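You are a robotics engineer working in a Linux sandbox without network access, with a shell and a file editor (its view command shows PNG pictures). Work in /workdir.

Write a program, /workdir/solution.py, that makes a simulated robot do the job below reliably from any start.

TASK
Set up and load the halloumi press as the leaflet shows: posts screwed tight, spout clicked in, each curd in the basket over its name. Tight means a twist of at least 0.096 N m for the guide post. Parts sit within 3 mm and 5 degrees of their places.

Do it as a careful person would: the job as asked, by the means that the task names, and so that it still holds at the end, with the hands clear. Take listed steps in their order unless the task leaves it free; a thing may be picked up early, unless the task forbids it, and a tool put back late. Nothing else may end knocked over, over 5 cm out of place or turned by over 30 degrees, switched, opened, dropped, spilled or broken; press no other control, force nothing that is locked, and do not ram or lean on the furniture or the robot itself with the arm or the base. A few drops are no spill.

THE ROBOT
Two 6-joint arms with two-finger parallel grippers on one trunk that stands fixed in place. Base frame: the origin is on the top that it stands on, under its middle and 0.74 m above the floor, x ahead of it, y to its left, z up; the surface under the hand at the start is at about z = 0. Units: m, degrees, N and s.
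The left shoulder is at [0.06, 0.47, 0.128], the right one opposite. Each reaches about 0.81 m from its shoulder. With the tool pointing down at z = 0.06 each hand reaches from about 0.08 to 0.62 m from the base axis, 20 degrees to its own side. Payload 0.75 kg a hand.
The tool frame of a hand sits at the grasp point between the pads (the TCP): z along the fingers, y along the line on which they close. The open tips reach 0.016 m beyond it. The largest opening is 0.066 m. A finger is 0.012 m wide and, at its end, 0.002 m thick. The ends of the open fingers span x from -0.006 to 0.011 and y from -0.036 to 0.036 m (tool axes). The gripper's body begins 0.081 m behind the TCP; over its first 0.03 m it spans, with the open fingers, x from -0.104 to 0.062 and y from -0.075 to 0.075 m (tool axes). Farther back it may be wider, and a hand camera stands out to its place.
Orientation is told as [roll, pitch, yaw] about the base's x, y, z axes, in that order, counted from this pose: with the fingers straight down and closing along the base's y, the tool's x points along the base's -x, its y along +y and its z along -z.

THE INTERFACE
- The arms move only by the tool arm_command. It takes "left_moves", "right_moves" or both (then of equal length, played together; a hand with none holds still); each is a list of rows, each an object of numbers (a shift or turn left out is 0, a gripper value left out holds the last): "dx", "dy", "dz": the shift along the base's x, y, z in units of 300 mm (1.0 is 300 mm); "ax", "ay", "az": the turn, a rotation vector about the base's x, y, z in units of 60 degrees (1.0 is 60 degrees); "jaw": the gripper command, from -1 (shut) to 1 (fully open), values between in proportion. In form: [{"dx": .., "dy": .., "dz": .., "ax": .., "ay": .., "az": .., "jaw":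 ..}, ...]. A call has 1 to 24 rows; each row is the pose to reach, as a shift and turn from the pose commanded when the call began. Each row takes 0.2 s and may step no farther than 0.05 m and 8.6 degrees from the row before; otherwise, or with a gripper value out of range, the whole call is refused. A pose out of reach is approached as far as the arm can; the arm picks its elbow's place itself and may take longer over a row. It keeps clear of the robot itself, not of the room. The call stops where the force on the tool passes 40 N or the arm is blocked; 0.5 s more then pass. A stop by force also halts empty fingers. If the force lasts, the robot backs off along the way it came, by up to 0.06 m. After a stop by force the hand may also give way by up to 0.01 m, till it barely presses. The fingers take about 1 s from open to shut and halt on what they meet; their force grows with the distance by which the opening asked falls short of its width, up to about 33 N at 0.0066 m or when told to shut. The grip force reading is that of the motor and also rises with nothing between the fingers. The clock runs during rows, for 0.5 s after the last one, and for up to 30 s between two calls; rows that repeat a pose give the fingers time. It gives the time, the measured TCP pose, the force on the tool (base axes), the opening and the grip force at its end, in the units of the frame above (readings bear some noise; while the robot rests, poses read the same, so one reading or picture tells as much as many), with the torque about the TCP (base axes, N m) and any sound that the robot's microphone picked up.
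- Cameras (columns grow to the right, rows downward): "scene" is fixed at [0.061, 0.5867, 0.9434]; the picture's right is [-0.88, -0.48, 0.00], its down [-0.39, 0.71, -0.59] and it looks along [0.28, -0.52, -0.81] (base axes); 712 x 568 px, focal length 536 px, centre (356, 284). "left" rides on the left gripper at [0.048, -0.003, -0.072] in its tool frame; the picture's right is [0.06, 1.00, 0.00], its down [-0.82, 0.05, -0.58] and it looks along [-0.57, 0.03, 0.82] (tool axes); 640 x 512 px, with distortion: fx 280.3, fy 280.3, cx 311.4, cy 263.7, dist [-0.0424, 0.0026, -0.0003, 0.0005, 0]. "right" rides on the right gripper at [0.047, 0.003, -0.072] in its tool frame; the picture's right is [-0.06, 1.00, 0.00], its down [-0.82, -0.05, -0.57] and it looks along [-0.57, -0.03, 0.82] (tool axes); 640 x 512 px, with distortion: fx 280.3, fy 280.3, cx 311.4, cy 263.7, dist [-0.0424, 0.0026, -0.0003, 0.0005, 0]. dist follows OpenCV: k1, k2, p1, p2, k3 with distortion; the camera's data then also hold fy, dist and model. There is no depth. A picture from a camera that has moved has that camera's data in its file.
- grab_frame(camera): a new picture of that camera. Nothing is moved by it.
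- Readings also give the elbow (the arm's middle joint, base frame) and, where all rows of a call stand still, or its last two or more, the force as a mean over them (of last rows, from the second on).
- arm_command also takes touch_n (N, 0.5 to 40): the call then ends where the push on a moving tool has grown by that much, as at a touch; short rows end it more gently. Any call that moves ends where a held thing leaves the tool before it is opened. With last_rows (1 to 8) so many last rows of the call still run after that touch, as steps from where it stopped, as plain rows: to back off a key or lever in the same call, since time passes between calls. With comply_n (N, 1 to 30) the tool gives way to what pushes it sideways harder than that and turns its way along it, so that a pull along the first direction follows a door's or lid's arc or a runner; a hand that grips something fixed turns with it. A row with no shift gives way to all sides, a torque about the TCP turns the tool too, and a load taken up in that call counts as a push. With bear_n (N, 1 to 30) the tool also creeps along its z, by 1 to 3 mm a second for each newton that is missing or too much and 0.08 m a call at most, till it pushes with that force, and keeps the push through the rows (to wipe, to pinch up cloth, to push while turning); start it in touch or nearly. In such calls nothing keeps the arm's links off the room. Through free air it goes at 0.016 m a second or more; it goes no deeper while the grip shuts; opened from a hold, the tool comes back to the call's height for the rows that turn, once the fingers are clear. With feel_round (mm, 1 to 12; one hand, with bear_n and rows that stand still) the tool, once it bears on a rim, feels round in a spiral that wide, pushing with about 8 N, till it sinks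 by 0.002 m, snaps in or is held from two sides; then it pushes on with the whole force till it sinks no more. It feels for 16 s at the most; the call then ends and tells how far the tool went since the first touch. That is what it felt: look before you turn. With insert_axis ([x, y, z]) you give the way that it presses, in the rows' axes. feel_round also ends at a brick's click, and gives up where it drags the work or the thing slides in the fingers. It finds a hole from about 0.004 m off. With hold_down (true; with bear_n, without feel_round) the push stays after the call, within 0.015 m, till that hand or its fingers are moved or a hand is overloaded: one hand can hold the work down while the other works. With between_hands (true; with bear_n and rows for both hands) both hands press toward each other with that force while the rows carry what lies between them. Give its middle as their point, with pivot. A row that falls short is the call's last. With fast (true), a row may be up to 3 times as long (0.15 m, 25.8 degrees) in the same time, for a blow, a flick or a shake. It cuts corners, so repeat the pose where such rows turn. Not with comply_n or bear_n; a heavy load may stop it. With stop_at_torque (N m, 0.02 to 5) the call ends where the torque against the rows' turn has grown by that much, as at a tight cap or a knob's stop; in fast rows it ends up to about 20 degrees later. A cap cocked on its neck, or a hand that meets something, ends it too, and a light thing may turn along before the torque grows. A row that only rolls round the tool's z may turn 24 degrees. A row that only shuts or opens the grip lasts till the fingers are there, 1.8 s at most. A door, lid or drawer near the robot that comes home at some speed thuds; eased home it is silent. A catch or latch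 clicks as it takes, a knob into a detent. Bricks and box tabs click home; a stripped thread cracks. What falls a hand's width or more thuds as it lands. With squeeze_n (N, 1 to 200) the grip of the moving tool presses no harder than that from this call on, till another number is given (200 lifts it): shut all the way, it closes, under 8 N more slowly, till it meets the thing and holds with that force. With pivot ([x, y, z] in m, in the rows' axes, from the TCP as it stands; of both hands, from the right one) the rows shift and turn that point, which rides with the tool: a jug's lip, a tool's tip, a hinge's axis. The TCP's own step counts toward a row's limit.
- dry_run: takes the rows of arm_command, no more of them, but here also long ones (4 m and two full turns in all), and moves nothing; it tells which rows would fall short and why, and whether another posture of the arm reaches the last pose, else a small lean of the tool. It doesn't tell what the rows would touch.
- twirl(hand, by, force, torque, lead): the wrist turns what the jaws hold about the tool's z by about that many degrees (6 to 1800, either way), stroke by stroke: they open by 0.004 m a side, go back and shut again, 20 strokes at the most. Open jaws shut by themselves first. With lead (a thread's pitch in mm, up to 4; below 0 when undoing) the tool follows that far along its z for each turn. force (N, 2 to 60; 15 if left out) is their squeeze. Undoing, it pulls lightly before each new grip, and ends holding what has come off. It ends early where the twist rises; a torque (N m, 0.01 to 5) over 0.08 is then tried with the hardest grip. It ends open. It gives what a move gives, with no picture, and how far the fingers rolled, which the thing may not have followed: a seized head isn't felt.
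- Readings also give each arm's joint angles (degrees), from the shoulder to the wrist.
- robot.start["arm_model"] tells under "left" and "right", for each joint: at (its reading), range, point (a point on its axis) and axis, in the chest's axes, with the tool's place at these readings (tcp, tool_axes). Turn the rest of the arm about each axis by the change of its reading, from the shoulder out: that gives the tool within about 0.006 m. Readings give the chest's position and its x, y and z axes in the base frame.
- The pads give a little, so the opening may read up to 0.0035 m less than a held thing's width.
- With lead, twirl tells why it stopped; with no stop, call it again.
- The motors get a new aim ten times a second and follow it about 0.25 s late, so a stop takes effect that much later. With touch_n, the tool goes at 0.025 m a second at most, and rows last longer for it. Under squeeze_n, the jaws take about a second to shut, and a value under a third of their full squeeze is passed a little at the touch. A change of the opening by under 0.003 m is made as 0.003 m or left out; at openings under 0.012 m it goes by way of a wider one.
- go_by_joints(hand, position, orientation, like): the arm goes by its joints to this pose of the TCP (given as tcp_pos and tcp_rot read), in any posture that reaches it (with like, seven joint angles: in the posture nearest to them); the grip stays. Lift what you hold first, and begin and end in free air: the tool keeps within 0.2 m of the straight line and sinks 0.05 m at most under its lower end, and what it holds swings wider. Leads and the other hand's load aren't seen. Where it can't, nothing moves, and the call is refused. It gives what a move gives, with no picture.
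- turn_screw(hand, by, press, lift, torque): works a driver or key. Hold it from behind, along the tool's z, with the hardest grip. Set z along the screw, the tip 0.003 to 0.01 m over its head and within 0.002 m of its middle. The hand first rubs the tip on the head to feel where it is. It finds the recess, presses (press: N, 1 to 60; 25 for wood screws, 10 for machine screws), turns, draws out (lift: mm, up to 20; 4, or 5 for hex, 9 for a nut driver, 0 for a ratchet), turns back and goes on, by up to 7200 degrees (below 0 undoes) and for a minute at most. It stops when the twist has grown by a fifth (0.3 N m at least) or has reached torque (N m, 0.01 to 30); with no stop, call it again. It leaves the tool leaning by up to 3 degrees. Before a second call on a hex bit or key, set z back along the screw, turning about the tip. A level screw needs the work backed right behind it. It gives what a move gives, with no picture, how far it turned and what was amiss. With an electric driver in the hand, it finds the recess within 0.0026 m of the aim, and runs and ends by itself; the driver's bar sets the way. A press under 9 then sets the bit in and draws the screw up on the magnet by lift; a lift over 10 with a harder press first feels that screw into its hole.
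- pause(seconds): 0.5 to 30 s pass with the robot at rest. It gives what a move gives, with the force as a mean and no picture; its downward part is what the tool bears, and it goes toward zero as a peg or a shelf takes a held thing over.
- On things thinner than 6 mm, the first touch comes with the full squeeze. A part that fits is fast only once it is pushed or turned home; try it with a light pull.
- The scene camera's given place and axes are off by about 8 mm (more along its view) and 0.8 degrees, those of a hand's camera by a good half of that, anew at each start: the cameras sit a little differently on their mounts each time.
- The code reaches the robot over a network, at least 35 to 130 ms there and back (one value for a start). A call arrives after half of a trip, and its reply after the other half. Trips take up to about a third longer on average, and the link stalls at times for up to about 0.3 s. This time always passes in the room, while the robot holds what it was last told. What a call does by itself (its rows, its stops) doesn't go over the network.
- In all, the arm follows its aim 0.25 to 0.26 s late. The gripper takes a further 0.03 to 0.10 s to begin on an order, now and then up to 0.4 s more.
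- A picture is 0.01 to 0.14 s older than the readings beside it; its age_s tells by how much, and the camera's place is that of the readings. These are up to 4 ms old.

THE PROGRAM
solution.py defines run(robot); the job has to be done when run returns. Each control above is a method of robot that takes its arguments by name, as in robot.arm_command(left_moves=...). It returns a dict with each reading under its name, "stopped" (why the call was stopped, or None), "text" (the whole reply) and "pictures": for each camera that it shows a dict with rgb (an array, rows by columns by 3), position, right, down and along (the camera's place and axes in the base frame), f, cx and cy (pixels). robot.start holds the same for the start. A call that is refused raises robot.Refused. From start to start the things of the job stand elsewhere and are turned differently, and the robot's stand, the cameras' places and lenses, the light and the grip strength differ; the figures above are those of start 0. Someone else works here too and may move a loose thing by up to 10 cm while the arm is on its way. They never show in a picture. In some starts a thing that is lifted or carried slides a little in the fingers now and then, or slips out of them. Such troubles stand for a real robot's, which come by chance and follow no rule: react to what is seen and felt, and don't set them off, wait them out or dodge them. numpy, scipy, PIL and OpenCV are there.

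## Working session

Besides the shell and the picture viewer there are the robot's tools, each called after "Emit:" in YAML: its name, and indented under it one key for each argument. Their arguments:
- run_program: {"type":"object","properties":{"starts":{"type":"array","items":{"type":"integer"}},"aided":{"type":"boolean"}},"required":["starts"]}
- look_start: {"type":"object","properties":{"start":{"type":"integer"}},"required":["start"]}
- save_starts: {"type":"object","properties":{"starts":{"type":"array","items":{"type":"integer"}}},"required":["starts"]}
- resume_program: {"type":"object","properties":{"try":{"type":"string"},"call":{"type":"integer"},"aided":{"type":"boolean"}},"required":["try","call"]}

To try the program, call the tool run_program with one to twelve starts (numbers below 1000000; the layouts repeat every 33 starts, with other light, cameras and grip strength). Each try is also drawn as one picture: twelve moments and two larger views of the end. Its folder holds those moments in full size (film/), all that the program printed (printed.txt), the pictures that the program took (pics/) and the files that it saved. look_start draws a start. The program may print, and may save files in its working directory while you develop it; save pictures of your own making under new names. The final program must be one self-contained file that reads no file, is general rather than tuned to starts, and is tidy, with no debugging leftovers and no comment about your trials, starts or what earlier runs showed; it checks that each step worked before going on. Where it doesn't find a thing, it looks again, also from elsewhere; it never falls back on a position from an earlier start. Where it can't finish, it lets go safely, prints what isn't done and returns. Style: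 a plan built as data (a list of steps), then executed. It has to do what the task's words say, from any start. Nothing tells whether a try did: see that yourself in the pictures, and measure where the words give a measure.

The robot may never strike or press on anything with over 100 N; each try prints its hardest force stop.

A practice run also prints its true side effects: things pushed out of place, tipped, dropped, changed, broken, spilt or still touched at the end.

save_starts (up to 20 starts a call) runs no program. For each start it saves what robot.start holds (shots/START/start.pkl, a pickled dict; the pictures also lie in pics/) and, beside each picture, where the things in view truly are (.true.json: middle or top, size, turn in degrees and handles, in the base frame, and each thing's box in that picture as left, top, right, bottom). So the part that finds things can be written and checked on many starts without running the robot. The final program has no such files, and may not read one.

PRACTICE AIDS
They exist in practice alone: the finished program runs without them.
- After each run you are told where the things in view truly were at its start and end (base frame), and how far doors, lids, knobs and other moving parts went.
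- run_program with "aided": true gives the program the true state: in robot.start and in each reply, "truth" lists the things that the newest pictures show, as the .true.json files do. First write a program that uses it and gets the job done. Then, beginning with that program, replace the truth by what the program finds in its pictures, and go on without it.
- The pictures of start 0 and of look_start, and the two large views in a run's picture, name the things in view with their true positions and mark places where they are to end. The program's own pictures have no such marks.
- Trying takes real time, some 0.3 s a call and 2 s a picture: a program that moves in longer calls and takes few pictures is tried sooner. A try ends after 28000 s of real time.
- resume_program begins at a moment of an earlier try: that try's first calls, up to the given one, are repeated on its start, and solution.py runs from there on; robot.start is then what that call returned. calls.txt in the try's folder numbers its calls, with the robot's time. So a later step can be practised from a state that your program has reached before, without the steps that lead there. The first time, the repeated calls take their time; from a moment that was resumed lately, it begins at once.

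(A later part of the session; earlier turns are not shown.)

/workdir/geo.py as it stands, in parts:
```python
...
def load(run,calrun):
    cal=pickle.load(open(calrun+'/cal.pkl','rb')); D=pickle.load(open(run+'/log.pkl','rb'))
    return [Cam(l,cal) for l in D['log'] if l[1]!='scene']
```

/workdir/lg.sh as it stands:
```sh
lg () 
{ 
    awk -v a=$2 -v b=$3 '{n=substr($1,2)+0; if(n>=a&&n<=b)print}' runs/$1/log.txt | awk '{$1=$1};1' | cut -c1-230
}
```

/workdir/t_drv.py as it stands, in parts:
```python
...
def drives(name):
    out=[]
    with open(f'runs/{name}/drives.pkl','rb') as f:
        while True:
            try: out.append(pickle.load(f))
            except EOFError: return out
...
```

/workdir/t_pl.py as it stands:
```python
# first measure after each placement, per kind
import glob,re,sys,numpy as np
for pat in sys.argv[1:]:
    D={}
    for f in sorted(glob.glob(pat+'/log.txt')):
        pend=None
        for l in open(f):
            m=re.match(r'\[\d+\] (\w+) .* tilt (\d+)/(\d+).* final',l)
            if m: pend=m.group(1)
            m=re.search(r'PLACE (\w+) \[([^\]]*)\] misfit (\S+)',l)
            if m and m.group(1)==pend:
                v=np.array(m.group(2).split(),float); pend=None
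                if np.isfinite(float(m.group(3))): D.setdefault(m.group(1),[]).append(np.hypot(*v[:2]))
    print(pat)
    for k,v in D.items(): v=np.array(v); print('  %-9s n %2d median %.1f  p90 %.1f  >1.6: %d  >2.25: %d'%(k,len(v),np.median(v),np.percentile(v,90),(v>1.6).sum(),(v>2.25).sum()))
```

```bash
cd /workdir && . ./lg.sh; F='grep -v ". merit\|locate_board\|measure board\|peek"'; echo 94; lg 034_start94 1640 1690 | eval $F | cut -c1-200|head -24; echo 112; lg 034_start112 835 862 | eval $F | cut -c1-220; python3 t_pl.py 'runs/034_*' | cut -c1-200 | tail -30
```

```text
94
[1647] measure follower found 0.91 moved [-0.5 -0.1 0.9 -0. 0.1 0. ]
[1647] PLACE follower [-0.5 -0.1 0.9 0. 0.1 0. ] misfit 0.35 board [489.6 72.1] 1.13
[1647] === STEP 15 follower
[1647] SAVED
[1660] measure curd found 0.95 moved [-0. -0. 0.3 -0. -0.1 0. ]
[1660] PLACE curd [-0. -0. 0.3 -0. -0.1 0. ] misfit 0.11 board [490.2 72.8] 0.98
[1660] follower [178.3 376.9 15. ] left tilt 40/40 pinch [-0. 0. 23.] cost 10.1 -> [491.9 -26.2 133.3] final
[1667] sight follower found 0.92 moved [-0.4 -0.4 1.4 -0. -0. -0. ]
[1668] settle [ 0.3 -0.7 0.3] -> [ 0.3 -0.7 0.3 -0.1 -0.1 -0.3] in 0
[1669] sight follower found 0.90 moved [-0.1 -0.3 0.5 -0. -0. -0. ]
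[1670] BALK left out of reach q [ -69.7 -1. 143.5 23. 73. -158.1] tcp [176.1 371.3 38.6] w 39.8 f 0.0 F [-0.2 -1.2 2.7] M [0.11, 0.1, 0.01]
[1670] !! left hand out of reach, approached as far as the arm can: row 5 (row 5: the arm would meet the robot's body; short by 0.004 m and 0.0 degrees)
[1670] TROUBLE step 15 the left arm was stopped: out of reach
[1670] -- free_hands
112
[837] sight curd found 1.00 moved [-0. 0.2 0.2 0. -0. -0. ]
[838] settle [0.4 0.3 0.3] -> [ 0.4 0.3 0.3 0. -0. 0.1] in 0
[839] sight curd found 0.99 moved [ 0.3 -0.1 0.3 0. -0. 0. ]
[841] settle [ 0.2 -0.5 -2. ] -> [ 0.3 0. -0.4 0.1 0.3 -0.1] in 1
[842] grip w 47.3 f 4.6 F [ 1.6 -0.8 0.3] M [0.06, 0.01, 0.11]
[844] fit_in_hand curd found 0.95 moved [-0.3 0.1 0.1 0.1 -1.3 -0.1]
[849] fit_in_hand curd found 0.93 moved [ 0.3 0.6 -0.1 -0.1 0. 0.2]
[849] aim board found 0.90 moved [-0.1 1.1 -0.1 0. -0. -0.1]
[857] BALK right it is held up q [ 55.5 45.8 41.4 -17.1 39.9 20.8] tcp [496.4 97.8 192.8] w 47.3 f 4.1 F [-5.7 -9.6 -3.6] M [-0.08, 0.07, 0.08]
[857] settle [-0.1 0.5 -9.9] -> [ -1.9 -3.1 -13.5 -0.3 0.1 0.1] in 8 trace [-0.1 -0.4 1.4 0.8 -0.8 0.6 -1.1 0.8 -5.4 0.7 -1.3 -2.3 -1.1 -1.4 -1.5 -1.5 -1.7 -8.6]
[857] TROUBLE step 9 the right arm was stopped: it is held up
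[857] -- free_hands
[857] -- set_down curd
[862] fit_in_hand curd found 0.95 moved [ 0.4 -0.1 -0.8 0.1 -0.1 -0.1]
runs/034_*
  post      n 23 median 0.4  p90 0.7  >1.6: 0  >2.25: 0
  cup       n 11 median 0.6  p90 1.1  >1.6: 0  >2.25: 0
  spout     n 11 median 0.2  p90 0.4  >1.6: 0  >2.25: 0
  basket    n 43 median 0.6  p90 1.3  >1.6: 0  >2.25: 0
  curd      n 46 median 0.8  p90 2.0  >1.6: 8  >2.25: 2
  follower  n 42 median 0.8  p90 1.4  >1.6: 4  >2.25: 0
  beam      n 10 median 0.8  p90 1.3  >1.6: 0  >2.25: 0
  weight    n 20 median 1.0  p90 1.6  >1.6: 1  >2.25: 0
```

```bash
cd /workdir && cat > t_dr.py <<'E'
import pickle,numpy as np,sys
np.set_printoptions(precision=2,suppress=True,linewidth=200)
f=open(f'/workdir/runs/{sys.argv[1]}/drives.pkl','rb')
while True:
    try: d=pickle.load(f)
    except EOFError: break
    if int(sys.argv[2])<=d['n']<=int(sys.argv[3]):
        D=180/np.pi
        print(d['n'],d['caller'],'want',(d['T'][-1]-d['q0'])*D,'got',(d['q1']-d['q0'])*D,'cmd-q',((d['c1']+d['offsets']-d['q1'])*D)[:3],'f',(d['f']*D)[:3])
E
python3 t_dr.py 034_start112 847 858; . ./lg.sh; for s in 86:1001 107:948 104:934 94:1407 87:1120 87:1418; do r=034_start${s%:*}; n=${s#*:}; echo == $r; lg $r $((n-75)) $n | grep "curd \|lower\|peek\|PLACE c\|aim" | grep -v "sight\|measure" | tail -9 | cut -c1-190; done
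```

```text
847 follow want [ 30.7   11.18 -14.3  -30.03 -25.49  50.07] got [ 30.65  10.94 -13.82 -30.08 -25.49  50.17] cmd-q [ 0.03 -1.37 -0.92] f [0.26 0.26 0.16]
848 follow want [ 0.05  8.25 -0.48 -2.36 -7.71  3.16] got [ 0.11  8.19 -0.2  -3.06 -8.15  3.88] cmd-q [-0.03 -1.58 -0.81] f [0.26 0.29 0.21]
850 follow want [ 0.03  0.41  0.95 -0.38 -1.    0.38] got [ 0.02  0.25  1.14 -0.6  -1.32  0.54] cmd-q [ 0.01 -1.52 -0.75] f [0.26 0.29 0.21]
851 inch want [ 0.    0.08  0.    0.2   0.12 -0.13] got [ 0.02  0.38 -0.39  0.32  0.35 -0.42] cmd-q [-0.02 -1.79 -0.25] f [0.26 0.29 0.21]
852 inch want [ 0.   -0.14  0.   -0.05  0.15  0.19] got [ 0.03 -0.04 -0.14  0.25  0.23  0.08] cmd-q [-0.03 -1.67 -0.5 ] f [0.26 0.29 0.21]
853 inch want [ 0.   -0.04  0.   -0.41  0.07  0.2 ] got [-0.04 -0.17 -0.68 -0.56  0.72  0.47] cmd-q [ 0.04 -1.54  0.04] f [0.26 0.29 0.21]
854 inch want [ 0.    0.4   0.    0.61 -0.02 -0.73] got [-0.02  0.38 -0.3   1.32 -0.01 -1.55] cmd-q [ 0.02 -1.6  -0.34] f [0.26 0.29 0.21]
855 inch want [ 0.    0.15  0.   -0.51  0.26  0.62] got [ 0.02  0.53 -0.85 -0.6   0.51  0.77] cmd-q [-0.02 -1.85  0.22] f [0.26 0.29 0.21]
856 inch want [ 0.   -0.02  0.    0.3   0.57 -0.4 ] got [-0.01 -0.08 -1.02  0.3   0.76 -0.41] cmd-q [ 0.01 -1.58  0.38] f [0.26 0.29 0.21]
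858 follow want [  0.   -14.22   0.     3.55  13.72  -5.15] got [ -0.02 -13.71  -1.27   3.62  13.93  -5.33] cmd-q [ 0.02 -1.73  0.66] f [0.26 0.29 0.21]
== 034_start86
[935] fit_in_hand curd found 0.94 moved [-0.5 0.2 0.5 0. -0.1 -0. ]
[935] aim board found 0.91 moved [ 0.5 0.5 0.6 -0. -0. 0.1]
[957] lower to 0: 0.7 lateral [ 1. 1.1 0.5 0.6 1.1 -1.2 0.2 0.5 0.1 -1.1 1.2 0.4 -0.3 -0.1 2. 0.5 0.7 0.3 1. -0.3 -0.2 -0.7 0.1 -0. 0.5 0.7 -0. -0.6 -0.1 -0.1 1.6 -0.1 -0. 0.2 -0.2 0.7] z [ 
[964] peek held curd 0.68 [ 0. -0.5 0.3 -0. -0.2 0. ] w 47.3 f 5.2 F [2.4 3.4 0.4] M [-0.07, 0.05, 0.0]
[966] peek open curd 0.57 [ 0.1 0.1 -0.2 -0. 0.1 -0. ] w 65.9 f 0.1 F [-0.3 -1. -2.9] M [0.05, -0.09, -0.01]
[968] peek away curd 0.62 [ 0. -0.1 -0.1 -0. 0. -0. ] w 65.9 f 0.0 F [ 0.5 -0.1 -0.3] M [-0.11, 0.01, 0.02]
[981] PLACE curd [ 1.4 1.4 0.4 0.3 0.3 -0. ] misfit 0.68 board [459.3 -47.1] 0.19
[1001] PLACE curd [ 1.7 1.2 0.4 -0. -0.4 -0. ] misfit 0.71 board [459.4 -46.7] 0.34
[1001] TROUBLE step 10 the curd doesn't sit in its place
== 034_start107
[891] fit_in_hand curd found 0.97 moved [ 0.2 -0.3 -0. 0. -0.1 -0. ]
[891] aim board found 0.94 moved [-0.6 0.5 0.2 0. -0. 0. ]
[910] lower to 0: 0.4 lateral [ 0.7 0.4 -0.5 -0.3 -1.1 -0.4 -0.8 -0.2 -0.1 -0.9 0.3 0.3 -0.3 -0.6 -0.1 1.3 -0.4 -0.3 -0.3 -0.3 0.3 -0.3 -0.8 -0.1 0.8 1. ] z [-2.2 1.7 -1.4 -1.1 -0.7 0. -0.6 
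[914] peek held curd 0.70 [-1. -0.6 -0.3 0.1 0.1 -0. ] w 47.6 f 4.3 F [-1.9 -2.8 -2. ] M [0.04, -0.11, 0.03]
[916] peek open curd 0.57 [-1.2 -2.8 -0.6 -0.2 0.1 0. ] w 65.5 f 0.0 F [ 2.1 1.3 -0.1] M [-0.09, 0.08, 0.02]
[918] peek away curd 0.72 [-1.5 -3. -0.2 0. 0. -0. ] w 65.5 f 0.1 F [ 2.4 0.6 -0.2] M [0.1, -0.11, 0.08]
[930] PLACE curd [-0.8 -1.8 -0. 0.1 -0.1 0. ] misfit 0.65 board [483.1 6.8] 3.37
[948] PLACE curd [-0.7 -1.9 0.2 0.1 0. 0. ] misfit 0.67 board [482.7 6.7] 3.41
[948] TROUBLE step 9 the curd doesn't sit in its place
== 034_start104
[863] fit_in_hand curd found 0.99 moved [-0. -0.5 0.1 0. -0.2 -0. ]
[863] aim board found 0.93 moved [-0. -0.6 0.5 0. 0. -0. ]
[888] lower to 0: -0.4 lateral [-0.2 0.1 -0.8 -1.1 0.1 -0.8 -0.7 -0.4 -1.1 -0.6 -0.2 -0.3 -0.5 -0.3 -0.1 -0.5 -0.7 -1.5 -1. 0.2 -0.3 -1.1 -1.1 0.4 0.4 -1.7 -0.9 -0.1 -0.5 -0.4 0.3 0. -1.4 -1
[894] peek held curd 0.80 [ 0. 0.1 0.4 0.4 -0.2 0. ] w 47.1 f 6.1 F [-2.2 -3.2 -1.9] M [-0.07, 0.11, -0.04]
[896] peek open curd 0.45 [-1.4 -1.3 0.1 0.3 -0. -0. ] w 66.0 f 0.2 F [-3.9 -6.4 -2.1] M [0.1, -0.04, 0.04]
[898] peek away curd 0.76 [-2.9 -3.6 -0.5 -0.1 -0.2 -0. ] w 66.0 f 0.1 F [-3.7 -6. -3.1] M [0.06, 0.06, -0.04]
[910] PLACE curd [-1.7 -2.1 0.1 -0.2 -0.3 0. ] misfit 0.91 board [441.6 4.2] -4.63
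[934] PLACE curd [-1.5 -1.9 -0.3 0.7 -0.4 0. ] misfit 0.82 board [440.8 4.5] -4.68
[934] TROUBLE step 8 the curd doesn't sit in its place
== 034_start94
[1352] fit_in_hand curd found 0.95 moved [ 1.6 -1.3 1.4 2.3 -1.3 -2. ]
[1352] aim board found 0.78 moved [ 0. -0.5 0.8 -0. 0. 0.2]
[1371] lower to 0: 0.2 lateral [ 0.7 -0.2 -1.3 1.1 -0.2 -0.3 0.4 0.2 -0.1 0.1 -0.3 0.2 -0.2 0.7 0.3 0.7 -0.9 0.5 -0.7 2. -0.6 1.4 -0.7 -0.3 -0.9 1.8 -0.1 0.2] z [ 0.7 -1.2 -0. -0.5 -0.7 -1.6
[1373] peek held curd 0.73 [ 1.6 -0.6 0.5 -0.3 -0.2 -0. ] w 47.0 f 4.0 F [ 7.2 -8. 1.9] M [0.07, 0.08, -0.01]
[1375] peek open curd 0.75 [ 1.7 -0.5 0.2 -0.1 -0.1 -0. ] w 66.0 f 0.0 F [ 2.3 -3.3 -1.6] M [-0.01, -0.07, -0.02]
[1377] peek away curd 0.77 [ 1.7 -1. 0.1 -0.1 0. 0. ] w 66.0 f 0.0 F [ 1.7 -3.6 1.1] M [0.21, 0.0, -0.02]
[1386] PLACE curd [ 1.6 -1.4 0. -0.1 0. 0. ] misfit 0.70 board [489.2 73.1] 0.98
[1407] PLACE curd [ 1.5 -1.4 0.3 -0.1 -0.1 -0. ] misfit 0.68 board [489.8 71.9] 1.06
[1407] TROUBLE step 11 the curd doesn't sit in its place
== 034_start87
[1053] fit_in_hand curd found 0.85 moved [ 1.5 -0.6 2.3 -0. 6.1 0. ]
[1053] aim board found 0.88 moved [-0.3 0.2 0.3 -0. -0. -0.1]
[1075] lower to 0: 0.2 lateral [-0.5 -0.1 -0. 1. 0. -0.5 0.1 0.3 0.8 0.1 -0.4 -0.4 -0.1 0.8 1.2 1.2 0.5 0.5 0.7 0.8 0.1 0.7 0.1 0.5 0.2 1. 0.8 0. ] z [-2.9 -2. -1.5 4.2 -3.8 -2.7 -2.4 -0. -0
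[1080] peek held curd 0.66 [0.6 0.4 0.2 0.1 0. 0. ] w 47.6 f 2.3 F [1.8 2.6 0.2] M [-0.03, -0.01, -0.04]
[1082] peek open curd 0.99 [ 0.7 -1.9 -0.2 0. -0. -0. ] w 65.6 f 0.0 F [ 1.2 1.8 -0.7] M [-0.02, -0.05, -0.1]
[1084] peek away curd 1.00 [ 0.5 -2. 0. 0.1 0. 0. ] w 65.6 f 0.0 F [8.8 9.3 4.3] M [-0.11, 0.03, 0.03]
[1100] PLACE curd [-0.1 -1.8 0.8 -0.1 0.1 0. ] misfit 0.66 board [498.7 -41. ] -3.04
[1120] PLACE curd [ 0.1 -2. 0.9 -0. -0.2 -0. ] misfit 0.72 board [499.2 -41.2] -3.12
[1120] TROUBLE step 11 the curd doesn't sit in its place
== 034_start87
[1361] fit_in_hand curd found 0.94 moved [ 0.2 -0.2 0.1 0. 0. -0. ]
[1361] aim board found 0.88 moved [-0.6 0.2 -0. -0. -0. -0.2]
[1387] lower to 0: 0.7 lateral [ 0.1 0.2 0.3 0.5 1.5 1.1 1.5 1.4 0.1 -0.2 -0.7 -0.1 0.1 0.3 0.3 1. 0.4 1.1 -0.5 0.5 -0.2 -1. 0.2 0.1 0.7 1. 0.2 0.4 -0.7 -0.2 0.5 0.2 0.2 1. ] z [-0.2 2.2 2.7
[1390] peek held curd 0.87 [-0.8 -1. 0.1 0.1 -0. 0. ] w 47.8 f 3.1 F [-3.2 -4.5 -3.5] M [0.05, -0.13, -0.02]
[1392] peek open curd 0.99 [-0.8 -1.2 -0. 0. -0.1 0. ] w 65.8 f 0.2 F [ 1.7 1.6 -0.2] M [-0.12, 0.01, -0.05]
[1394] peek away curd 1.00 [-0.9 -1.2 0. 0.1 -0.1 -0. ] w 65.8 f 0.1 F [ -7.6 -10.2 -4.1] M [0.1, -0.05, -0.07]
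[1401] PLACE curd [-1.7 -2.7 0.6 0.5 0.4 0. ] misfit 1.08 board [498.3 -39.5] -3.29
[1418] PLACE curd [-1.6 -3.1 0.6 -0.6 -0.3 -0. ] misfit 1.17 board [498.1 -39.2] -3.16
[1418] TROUBLE step 11 the curd doesn't sit in its place
```

```bash
cd /workdir && cat > t_creep.py <<'E'
import pickle,numpy as np,glob
np.set_printoptions(precision=2,suppress=True,linewidth=200)
D_=180/np.pi; R=[]
for r in sorted(glob.glob('runs/034_start*')):
    f=open(r+'/drives.pkl','rb'); D=[]
    while True:
        try: D.append(pickle.load(f))
        except EOFError: break
    for a,b in zip(D,D[1:]):
        if a['caller']==b['caller']=='inch' and b['n']==a['n']+1:
            for j in (0,2):
                if abs(a['T'][-1][j]-a['q0'][j])<1e-6 and abs(b['T'][-1][j]-b['q0'][j])<1e-6:
                    R.append((j,a['free'],a['q0'][2]*D_,(a['q1']-a['q0'])[j]*D_,(b['q1']-b['q0'])[j]*D_))
R=np.array(R)
for j in (0,2):
  for lo,hi in((29,48),(48,60),(60,80),(80,170)):
    for free in (1,0):
        X=R[(R[:,0]==j)&(R[:,1]==free)&(R[:,2]>lo)&(R[:,2]<=hi)]
        if len(X)<10: continue
        big=np.abs(X[:,3])>2*np.median(np.abs(X[:,3]))/0.675
        print('joint',j,'elbow',lo,hi,'free',free,'n',len(X),'mean %.3f sd %.3f corr %.2f'%(X[:,3].mean(),X[:,3].std(),np.corrcoef(X[:,3],X[:,4])[0,1]),'big',big.sum(),'next/this %.2f'%np.mean(X[big,4]/X[big,3]) if big.any() else '')
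E
python3 t_creep.py
```

```text
joint 0 elbow 29 48 free 1 n 235 mean -0.001 sd 0.023 corr -0.44 big 6 next/this -0.42
joint 0 elbow 29 48 free 0 n 233 mean -0.000 sd 0.030 corr 0.04 big 23 next/this 0.15
joint 0 elbow 48 60 free 1 n 515 mean -0.001 sd 0.023 corr -0.47 big 13 next/this -0.45
joint 0 elbow 48 60 free 0 n 708 mean -0.002 sd 0.026 corr -0.23 big 33 next/this 0.00
joint 0 elbow 60 80 free 1 n 443 mean -0.000 sd 0.023 corr -0.43 big 22 next/this -0.43
joint 0 elbow 60 80 free 0 n 791 mean 0.004 sd 0.031 corr 0.07 big 63 next/this 0.29
joint 0 elbow 80 170 free 1 n 95 mean 0.001 sd 0.042 corr -0.49 big 10 next/this -0.15
joint 0 elbow 80 170 free 0 n 80 mean -0.008 sd 0.038 corr -0.04 big 7 next/this 0.16
joint 2 elbow 29 48 free 1 n 224 mean -0.029 sd 0.319 corr 0.28 big 23 next/this 0.34
joint 2 elbow 29 48 free 0 n 209 mean 0.003 sd 0.271 corr 0.16 big 15 next/this 0.17
joint 2 elbow 48 60 free 1 n 496 mean -0.017 sd 0.205 corr 0.28 big 55 next/this 0.30
joint 2 elbow 48 60 free 0 n 482 mean 0.024 sd 0.193 corr 0.34 big 45 next/this 0.50
joint 2 elbow 60 80 free 1 n 454 mean 0.003 sd 0.143 corr 0.27 big 44 next/this 0.36
joint 2 elbow 60 80 free 0 n 603 mean -0.004 sd 0.148 corr 0.38 big 57 next/this 0.51
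joint 2 elbow 80 170 free 1 n 95 mean -0.001 sd 0.064 corr -0.17 big 6 next/this -0.10
joint 2 elbow 80 170 free 0 n 73 mean -0.021 sd 0.078 corr -0.18 big 4 next/this -0.10
```

```bash
cd /workdir && wc -l src/*.py && cat src/a_base.py src/d_arm.py
```

```text
   147 src/a_base.py
   134 src/b_shapes.py
   249 src/c_sight.py
   193 src/d_arm.py
   114 src/e_calibration.py
   257 src/f_finding.py
   335 src/g_planning.py
   600 src/h_workshop.py
  2029 total
"""Sets up and loads the halloumi press in the order of its leaflet.

The arms first calibrate themselves from their own pictures. Every part has a
mesh model that is fitted to the edges in those pictures: on the table, in the
fingers and in its place. The job is a list of steps, each one checked by sight.
"""
import contextlib
import functools
import itertools
from dataclasses import dataclass, replace

import cv2
import numpy as np
from scipy import sparse
from scipy.spatial import cKDTree
from scipy.spatial.transform import Rotation

MM = 0.001
DEG = np.pi / 180
UP = np.array([0.0, 0.0, 1.0])
HANDS = ("left", "right")
SIDE = {"left": 1, "right": -1}


class Trouble(Exception):
    """Something did not go as it should, and may be tried again."""


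class Defeat(Exception):
    """The job can't be finished."""


# ---------------------------------------------------------------- rigid poses

def turn(vector):
    return Rotation.from_rotvec(vector).as_matrix()


def turn_of(matrix):
    return Rotation.from_matrix(matrix).as_rotvec()


def spinner(axis):
    """A function that gives the rotations about this axis by an angle or an array of them."""
    cross = np.cross(np.eye(3), axis)
    return lambda a: np.eye(3) + np.multiply.outer(np.sin(a), cross) + np.multiply.outer(1 - np.cos(a), cross @ cross)


about_x, about_y, about_z = map(spinner, np.eye(3))


def pose(position=(0, 0, 0), rotation=np.eye(3)):
    T = np.zeros((*np.broadcast_shapes(np.shape(position)[:-1], rotation.shape[:-2]), 4, 4))
    T[..., :3, :3], T[..., :3, 3], T[..., 3, 3] = rotation, position, 1
    return T


def inverse(T):
    return pose(-T[:3, :3].T @ T[:3, 3], T[:3, :3].T)


def apply(T, points):
    """The points as the pose, or each of several poses, puts them."""
    return np.asarray(points) @ T[..., :3, :3].swapaxes(-1, -2) + (T[:3, 3] if T.ndim == 2 else T[..., None, :3, 3])


def shifted(T, shift):
    return pose(T[..., :3, 3] + shift, T[..., :3, :3])


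def nudged(T, twist):
    """T shifted by twist[:3] and turned about its own origin by twist[3:]."""
    return pose(T[:3, 3] + twist[:3], turn(twist[3:]) @ orthonormal(T[:3, :3]))


def twist_between(A, B):
    return np.r_[B[:3, 3] - A[:3, 3], turn_of(B[:3, :3] @ A[:3, :3].T)]


def norm(v):
    return np.linalg.norm(v, axis=-1)


def unit(v):
    return v / np.maximum(norm(v), 1e-12)[..., None]


def orthonormal(matrix):
    u, _, v = np.linalg.svd(matrix)
    return u @ v


def wrap(angle):
    return (angle + np.pi) % (2 * np.pi) - np.pi


def heading(T):
    return np.arctan2(T[1, 0], T[0, 0])


def lean(T):
    return np.arccos(np.clip(T[..., 2, 2], -1, 1))


def tool_axes(yaw, tilt=0.0):
    """Fingers down, then tilted by tilt toward the compass direction yaw."""
    return about_z(yaw) @ about_y(np.pi - tilt)


# ----------------------------------------------------------------- kinematics

LINKS = np.array([[0, 0, 0], [0, 0, 0], [0.05955, 0, 0.3], [0, 0, 0.2], [0, 0, 0.1], [0, 0, 0.1047]])
TCP_BEYOND_ROLL = 0.095
JOINT_LOW = np.array([-120, -95, 29, -130, 18, -166]) * DEG
JOINT_HIGH = np.array([120, 66, 165, 130, 120, 166]) * DEG


def forward(shoulder, q):
    """The tool pose, and each joint's point and axis, for one set of angles or many."""
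    R, p, points, axes = about_z(0 * q[..., 0]), shoulder, [], []
    for i, link in enumerate(LINKS):
        bends = i in (1, 2, 4)
        p = p + R @ link
        points.append(p)
        axes.append(R[..., 1 if bends else 2])
        R = R @ (about_y if bends else about_z)(q[..., i])
    return pose(p + R[..., 2] * TCP_BEYOND_ROLL, R), np.stack(points, -2), np.stack(axes, -2)


def backward(shoulder, T, least_elbow=0.0):
    """Joint angles with the elbow up and the wrist unflipped. Out of reach, the hand falls short."""
    wrist = T[..., :3, 3] - T[..., :3, 2] * (LINKS[5, 2] + TCP_BEYOND_ROLL) - shoulder
    upper, fore, crook = norm(LINKS[2]), LINKS[3, 2] + LINKS[4, 2], np.arctan2(LINKS[2, 0], LINKS[2, 2])
    bend = np.arccos(np.clip((norm(wrist) ** 2 - upper ** 2 - fore ** 2) / (2 * upper * fore), -1, 1))
    bend = np.maximum(bend, least_elbow - crook)
    waist = np.arctan2(wrist[..., 1], wrist[..., 0])
    lift = (np.arctan2(norm(wrist[..., :2]), wrist[..., 2]) - crook
            - np.arctan2(fore * np.sin(bend), upper + fore * np.cos(bend)))
    W = (about_z(waist) @ about_y(lift + bend + crook)).swapaxes(-1, -2) @ T[..., :3, :3]
    return np.stack([waist, lift, bend + crook, np.arctan2(W[..., 1, 2], W[..., 0, 2]),
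                     lean(W), np.arctan2(W[..., 2, 1], -W[..., 2, 0])], -1)


def within_limits(q, grace=0.0):
    return bool(((JOINT_LOW - grace < q) & (q < JOINT_HIGH + grace)).all())


# ----------------------------------------------------------------------- arms

WEIGHTS = 9.81 * np.array([0, 0, 0.86, 0, 0.51, 0.65])
COMPLIANCE = np.array([0, 0.17, 0.15, 0.6, 0.4, 0]) * DEG
FRICTION = np.array([0.27, 0.2, 0.25, 0.03, 0.08, 0.05]) * DEG
FRICTION_PER_SAG = 0.3
WAKE_UP = np.array([0, 0, 0, 0, 0, 0.9]) * DEG
WIDEST = 0.066
ROW_SHIFT, ROW_TURN = 0.03, 6 * DEG
PATH_ROWS = 18


def camera_pose(picture):
    return pose(picture["position"], orthonormal(np.c_[picture["right"], picture["down"], picture["along"]]))


class Arm:
    """One arm, in true angles and poses. Its moves make up for the sag and friction of its joints."""

    def __init__(self, robot, hand):
        model, chest = robot.start["arm_model"][hand], np.array(robot.start["chest position"])
        self.robot, self.hand = robot, hand
        self.shoulder = self.told_shoulder = np.round(chest + model["point"][1], 3)
        self.offsets, self.load, self.jaw, self.mounts_seen = np.zeros(6), 0.0, WIDEST, []
        self.friction, self.table_tint = FRICTION, np.zeros(3, np.float32)
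        self.cargo, self.held, self.shunned, self.clicked = None, None, [], False
        self.read(robot.start)
        self.mount = self.told_mount = inverse(self.tool) @ camera_pose(robot.start["pictures"][hand])
        self.command = self.reading + self.sag(self.reading)

    def read(self, reply):
        axes = Rotation.from_euler("xyz", reply[self.hand + "_tcp_rot"], degrees=True).as_matrix() @ tool_axes(0)
        self.reading = backward(self.told_shoulder, pose(reply[self.hand + "_tcp_pos"], axes))
        self.opening = reply[self.hand + "_gripper_width"]
        self.reply = reply
        if self.cargo:
            self.cargo.pose = self.tool @ self.held

    def hold(self, thing):
        """From now on the thing's pose rides with the tool."""
        self.cargo, self.held = thing, inverse(self.tool) @ thing.pose

    @property
    def cargo_skin(self):
        return apply(self.held, self.cargo.shape.skin[::3]) if self.cargo else np.zeros((0, 3))

    @property
    def q(self):
        return self.reading + self.offsets

    @property
    def tool(self):
        return self.tool_at(self.q)

    def tool_at(self, q):
        return forward(self.shoulder, q)[0]

    def line(self, A, B):
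        """Joint angles along the straight line from A to B, or None where it leaves the arm's reach."""
        twist = twist_between(A, B)
        count = 2 + int(max(norm(twist[:3]) / 0.008, norm(twist[3:]) / (3 * DEG)))
        path = np.array([backward(self.shoulder, nudged(A, twist * share)) for share in np.linspace(0, 1, count)])
        return path if within_limits(path[1:], 5 * DEG) and np.abs(np.diff(path, axis=0)).max() < 30 * DEG else None

    @property
    def holding(self):
        return self.jaw == 0 and self.opening > 5 * MM

    @property
    def twist(self):
        """The torque on the tool about the upright, with the joints' friction."""
        return self.reply[self.hand + "_moment"][2]

    def sag(self, q):
        """By how much the command has to lead the joints so that they bear the arm and its load."""
        T, points, axes = forward(self.shoulder, q)
        levers = np.cross(axes[:, None], np.vstack([points, T[:3, 3]]) - points[:, None])[..., 2]
        return COMPLIANCE * (np.triu(levers) @ np.r_[WEIGHTS, self.load])

    def send(self, commands, **options):
        start, rows = forward(self.shoulder, self.command)[0], []
        jump = twist_between(start, forward(self.shoulder, commands[0])[0])
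        lead_in = np.linspace(self.command, commands[0], 2 + int(norm(jump[:3]) / 0.04 + norm(jump[3:]) / (8 * DEG)))
        for command in [*lead_in[1:], *commands[1:]]:
            twist = twist_between(start, forward(self.shoulder, command)[0]) / np.repeat([0.3, 60 * DEG], 3)
            rows.append(dict(zip(("dx", "dy", "dz", "ax", "ay", "az"), twist.tolist()), jaw=2 * self.jaw / WIDEST - 1))
        try:
            self.read(self.robot.arm_command(**{self.hand + "_moves": rows}, **options))
        except self.robot.Refused as refusal:
            raise Trouble(f"a move of the {self.hand} arm was refused: {refusal}")
        self.command = commands[-1]
        self.clicked |= any(sound in self.reply["text"] for sound in ("snap", "click"))
        if self.reply["stopped"] or "out of reach" in self.reply["text"]:
            self.command = self.reading + self.sag(self.reading)
            self.balk(self.reply["stopped"] or "out of reach")

    def balk(self, reason):
        """Gives up a move. Unless that is for a lost load, later plans shun the posture."""
        if "left the tool" in reason:
            self.jaw = self.opening
        else:
            self.shunned.append(self.q)
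        raise Trouble(f"the {self.hand} arm was stopped: {reason}")

    def relax(self):
        self.send([self.reading + self.sag(self.reading)] * 2)

    def drive(self, targets, free=True, relax=True):
        """One call through the targets. After a move through free air, the miss corrects the next commands."""
        start, targets, way, commands = self.reading, targets - self.offsets, np.zeros(6), []
        for q, step in zip(targets, np.diff([start, *targets], axis=0)):
            way, sag = np.where(np.abs(step) > 0.01 * DEG, np.sign(step), way), self.sag(q)
            commands.append(q + sag + way * (self.friction + FRICTION_PER_SAG * np.abs(sag)))
        rest = targets[-1] + sag
        self.send(commands + [commands[-1] + WAKE_UP, commands[-1] - WAKE_UP, rest + WAKE_UP, rest] * relax)
        if free:
            miss, slid = (targets[-1] - self.reading).clip(-DEG, DEG), np.abs(targets[-1] - start) > DEG
            self.command = self.command - 0.4 * np.abs(way) * miss
            self.friction = np.clip(self.friction + 0.1 * slid * way * miss, 0, 3 * FRICTION)

    def follow(self, path, pace=1.0, free=True):
        """Runs along a path of joint angles, easing in and out."""
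        path = np.array(path)
        tools = [self.tool_at(q) for q in path]
        twists = np.array([twist_between(a, b) for a, b in zip(tools, tools[1:])])
        rows = np.maximum(norm(twists[:, :3]) / ROW_SHIFT, norm(twists[:, 3:]) / ROW_TURN)
        clock = np.r_[0, np.cumsum(rows / pace + 1e-6)]
        calls = int(clock[-1] / (PATH_ROWS - 3)) + 1
        span = clock[-1] / calls
        speeds = np.ones(int(span) + 1) if span < 2 else np.r_[0.3, 0.7, np.ones(int(span) - 1), 0.6, 0.25, 0.08]
        for call in range(calls):
            times = span * (call + np.cumsum(speeds) / speeds.sum())
            self.drive(np.array([np.interp(times, clock, joint) for joint in path.T]).T, free)

    def glide(self, T, pace=1.0, free=True):
        path = self.line(self.tool, T)
        if path is None:
            raise Trouble(f"the {self.hand} arm has no straight way there")
        self.follow(path, pace, free)

    def miss(self, T, tip):
        """The twist that would take the tool to T, with its shift measured at the tip, a point of the tool."""
        return twist_between(self.tool @ pose(tip), T @ pose(tip))

    def inch(self, T, tip, arc, free=True):
        """A step of a few millimetres. The wrist stands in for the sticky waist and elbow where it can."""
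        tool, points, axes = forward(self.shoulder, self.q)
        weights = np.repeat([1, 0.02], 3)
        slopes, miss = np.c_[np.cross(axes, apply(tool, tip) - points), axes], self.miss(T, tip)
        for moving in ([1, 3, 4, 5], [0, 1, 3, 4, 5], [1, 2, 3, 4, 5], [0, 1, 2, 3, 4, 5]):
            step = np.zeros(6)
            step[moving] = np.linalg.lstsq((slopes[moving] * weights).T, miss * weights, rcond=1e-3)[0]
            if norm((miss - step @ slopes)[3:]) < 0.75 * arc:
                break
        self.drive(self.q + step * [[0.6], [1]], free)

    def settle(self, T, tip, within=0.8 * MM, arc=1.2 * DEG):
        """Corrects the pose in free air till the tip is off by no more than that, or twice as much in height."""
        for attempt in range(12):
            miss, lenience = self.miss(T, tip), 1.2 ** max(attempt - 3, 0)
            off = norm(miss[:3] * [1, 1, 0.5])
            if off < within * lenience and norm(miss[3:]) < arc * lenience:
                return
            if attempt >= 3 and off > 4 * MM:
                break
            if norm(miss[:3]) > 6 * MM or norm(miss[3:]) > 3 * DEG:
                self.glide(T, 0.3)
            else:
                self.inch(T, tip, arc)
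        self.relax()
        self.balk("it is held up")

    def grip(self, opening, **limit):
        self.jaw = float(np.clip(opening, 0, WIDEST))
        self.send([self.command] * 3, **limit)

    def press(self, force):
        """Bears down where the tool stands, harder and harder, till a click has been heard."""
        q, load = self.q, self.load
        try:
            for self.load in -np.arange(10, force + 1, 5):
                if not self.clicked:
                    self.drive(q[None], free=False)
        finally:
            self.load = load

    def look(self):
        picture = self.robot.grab_frame(camera=self.hand)["pictures"][self.hand]
        told_tool = forward(self.told_shoulder, self.reading)[0]
        self.mounts_seen.append(inverse(told_tool) @ camera_pose(picture))
        return View(self, picture, camera_pose(picture))
```

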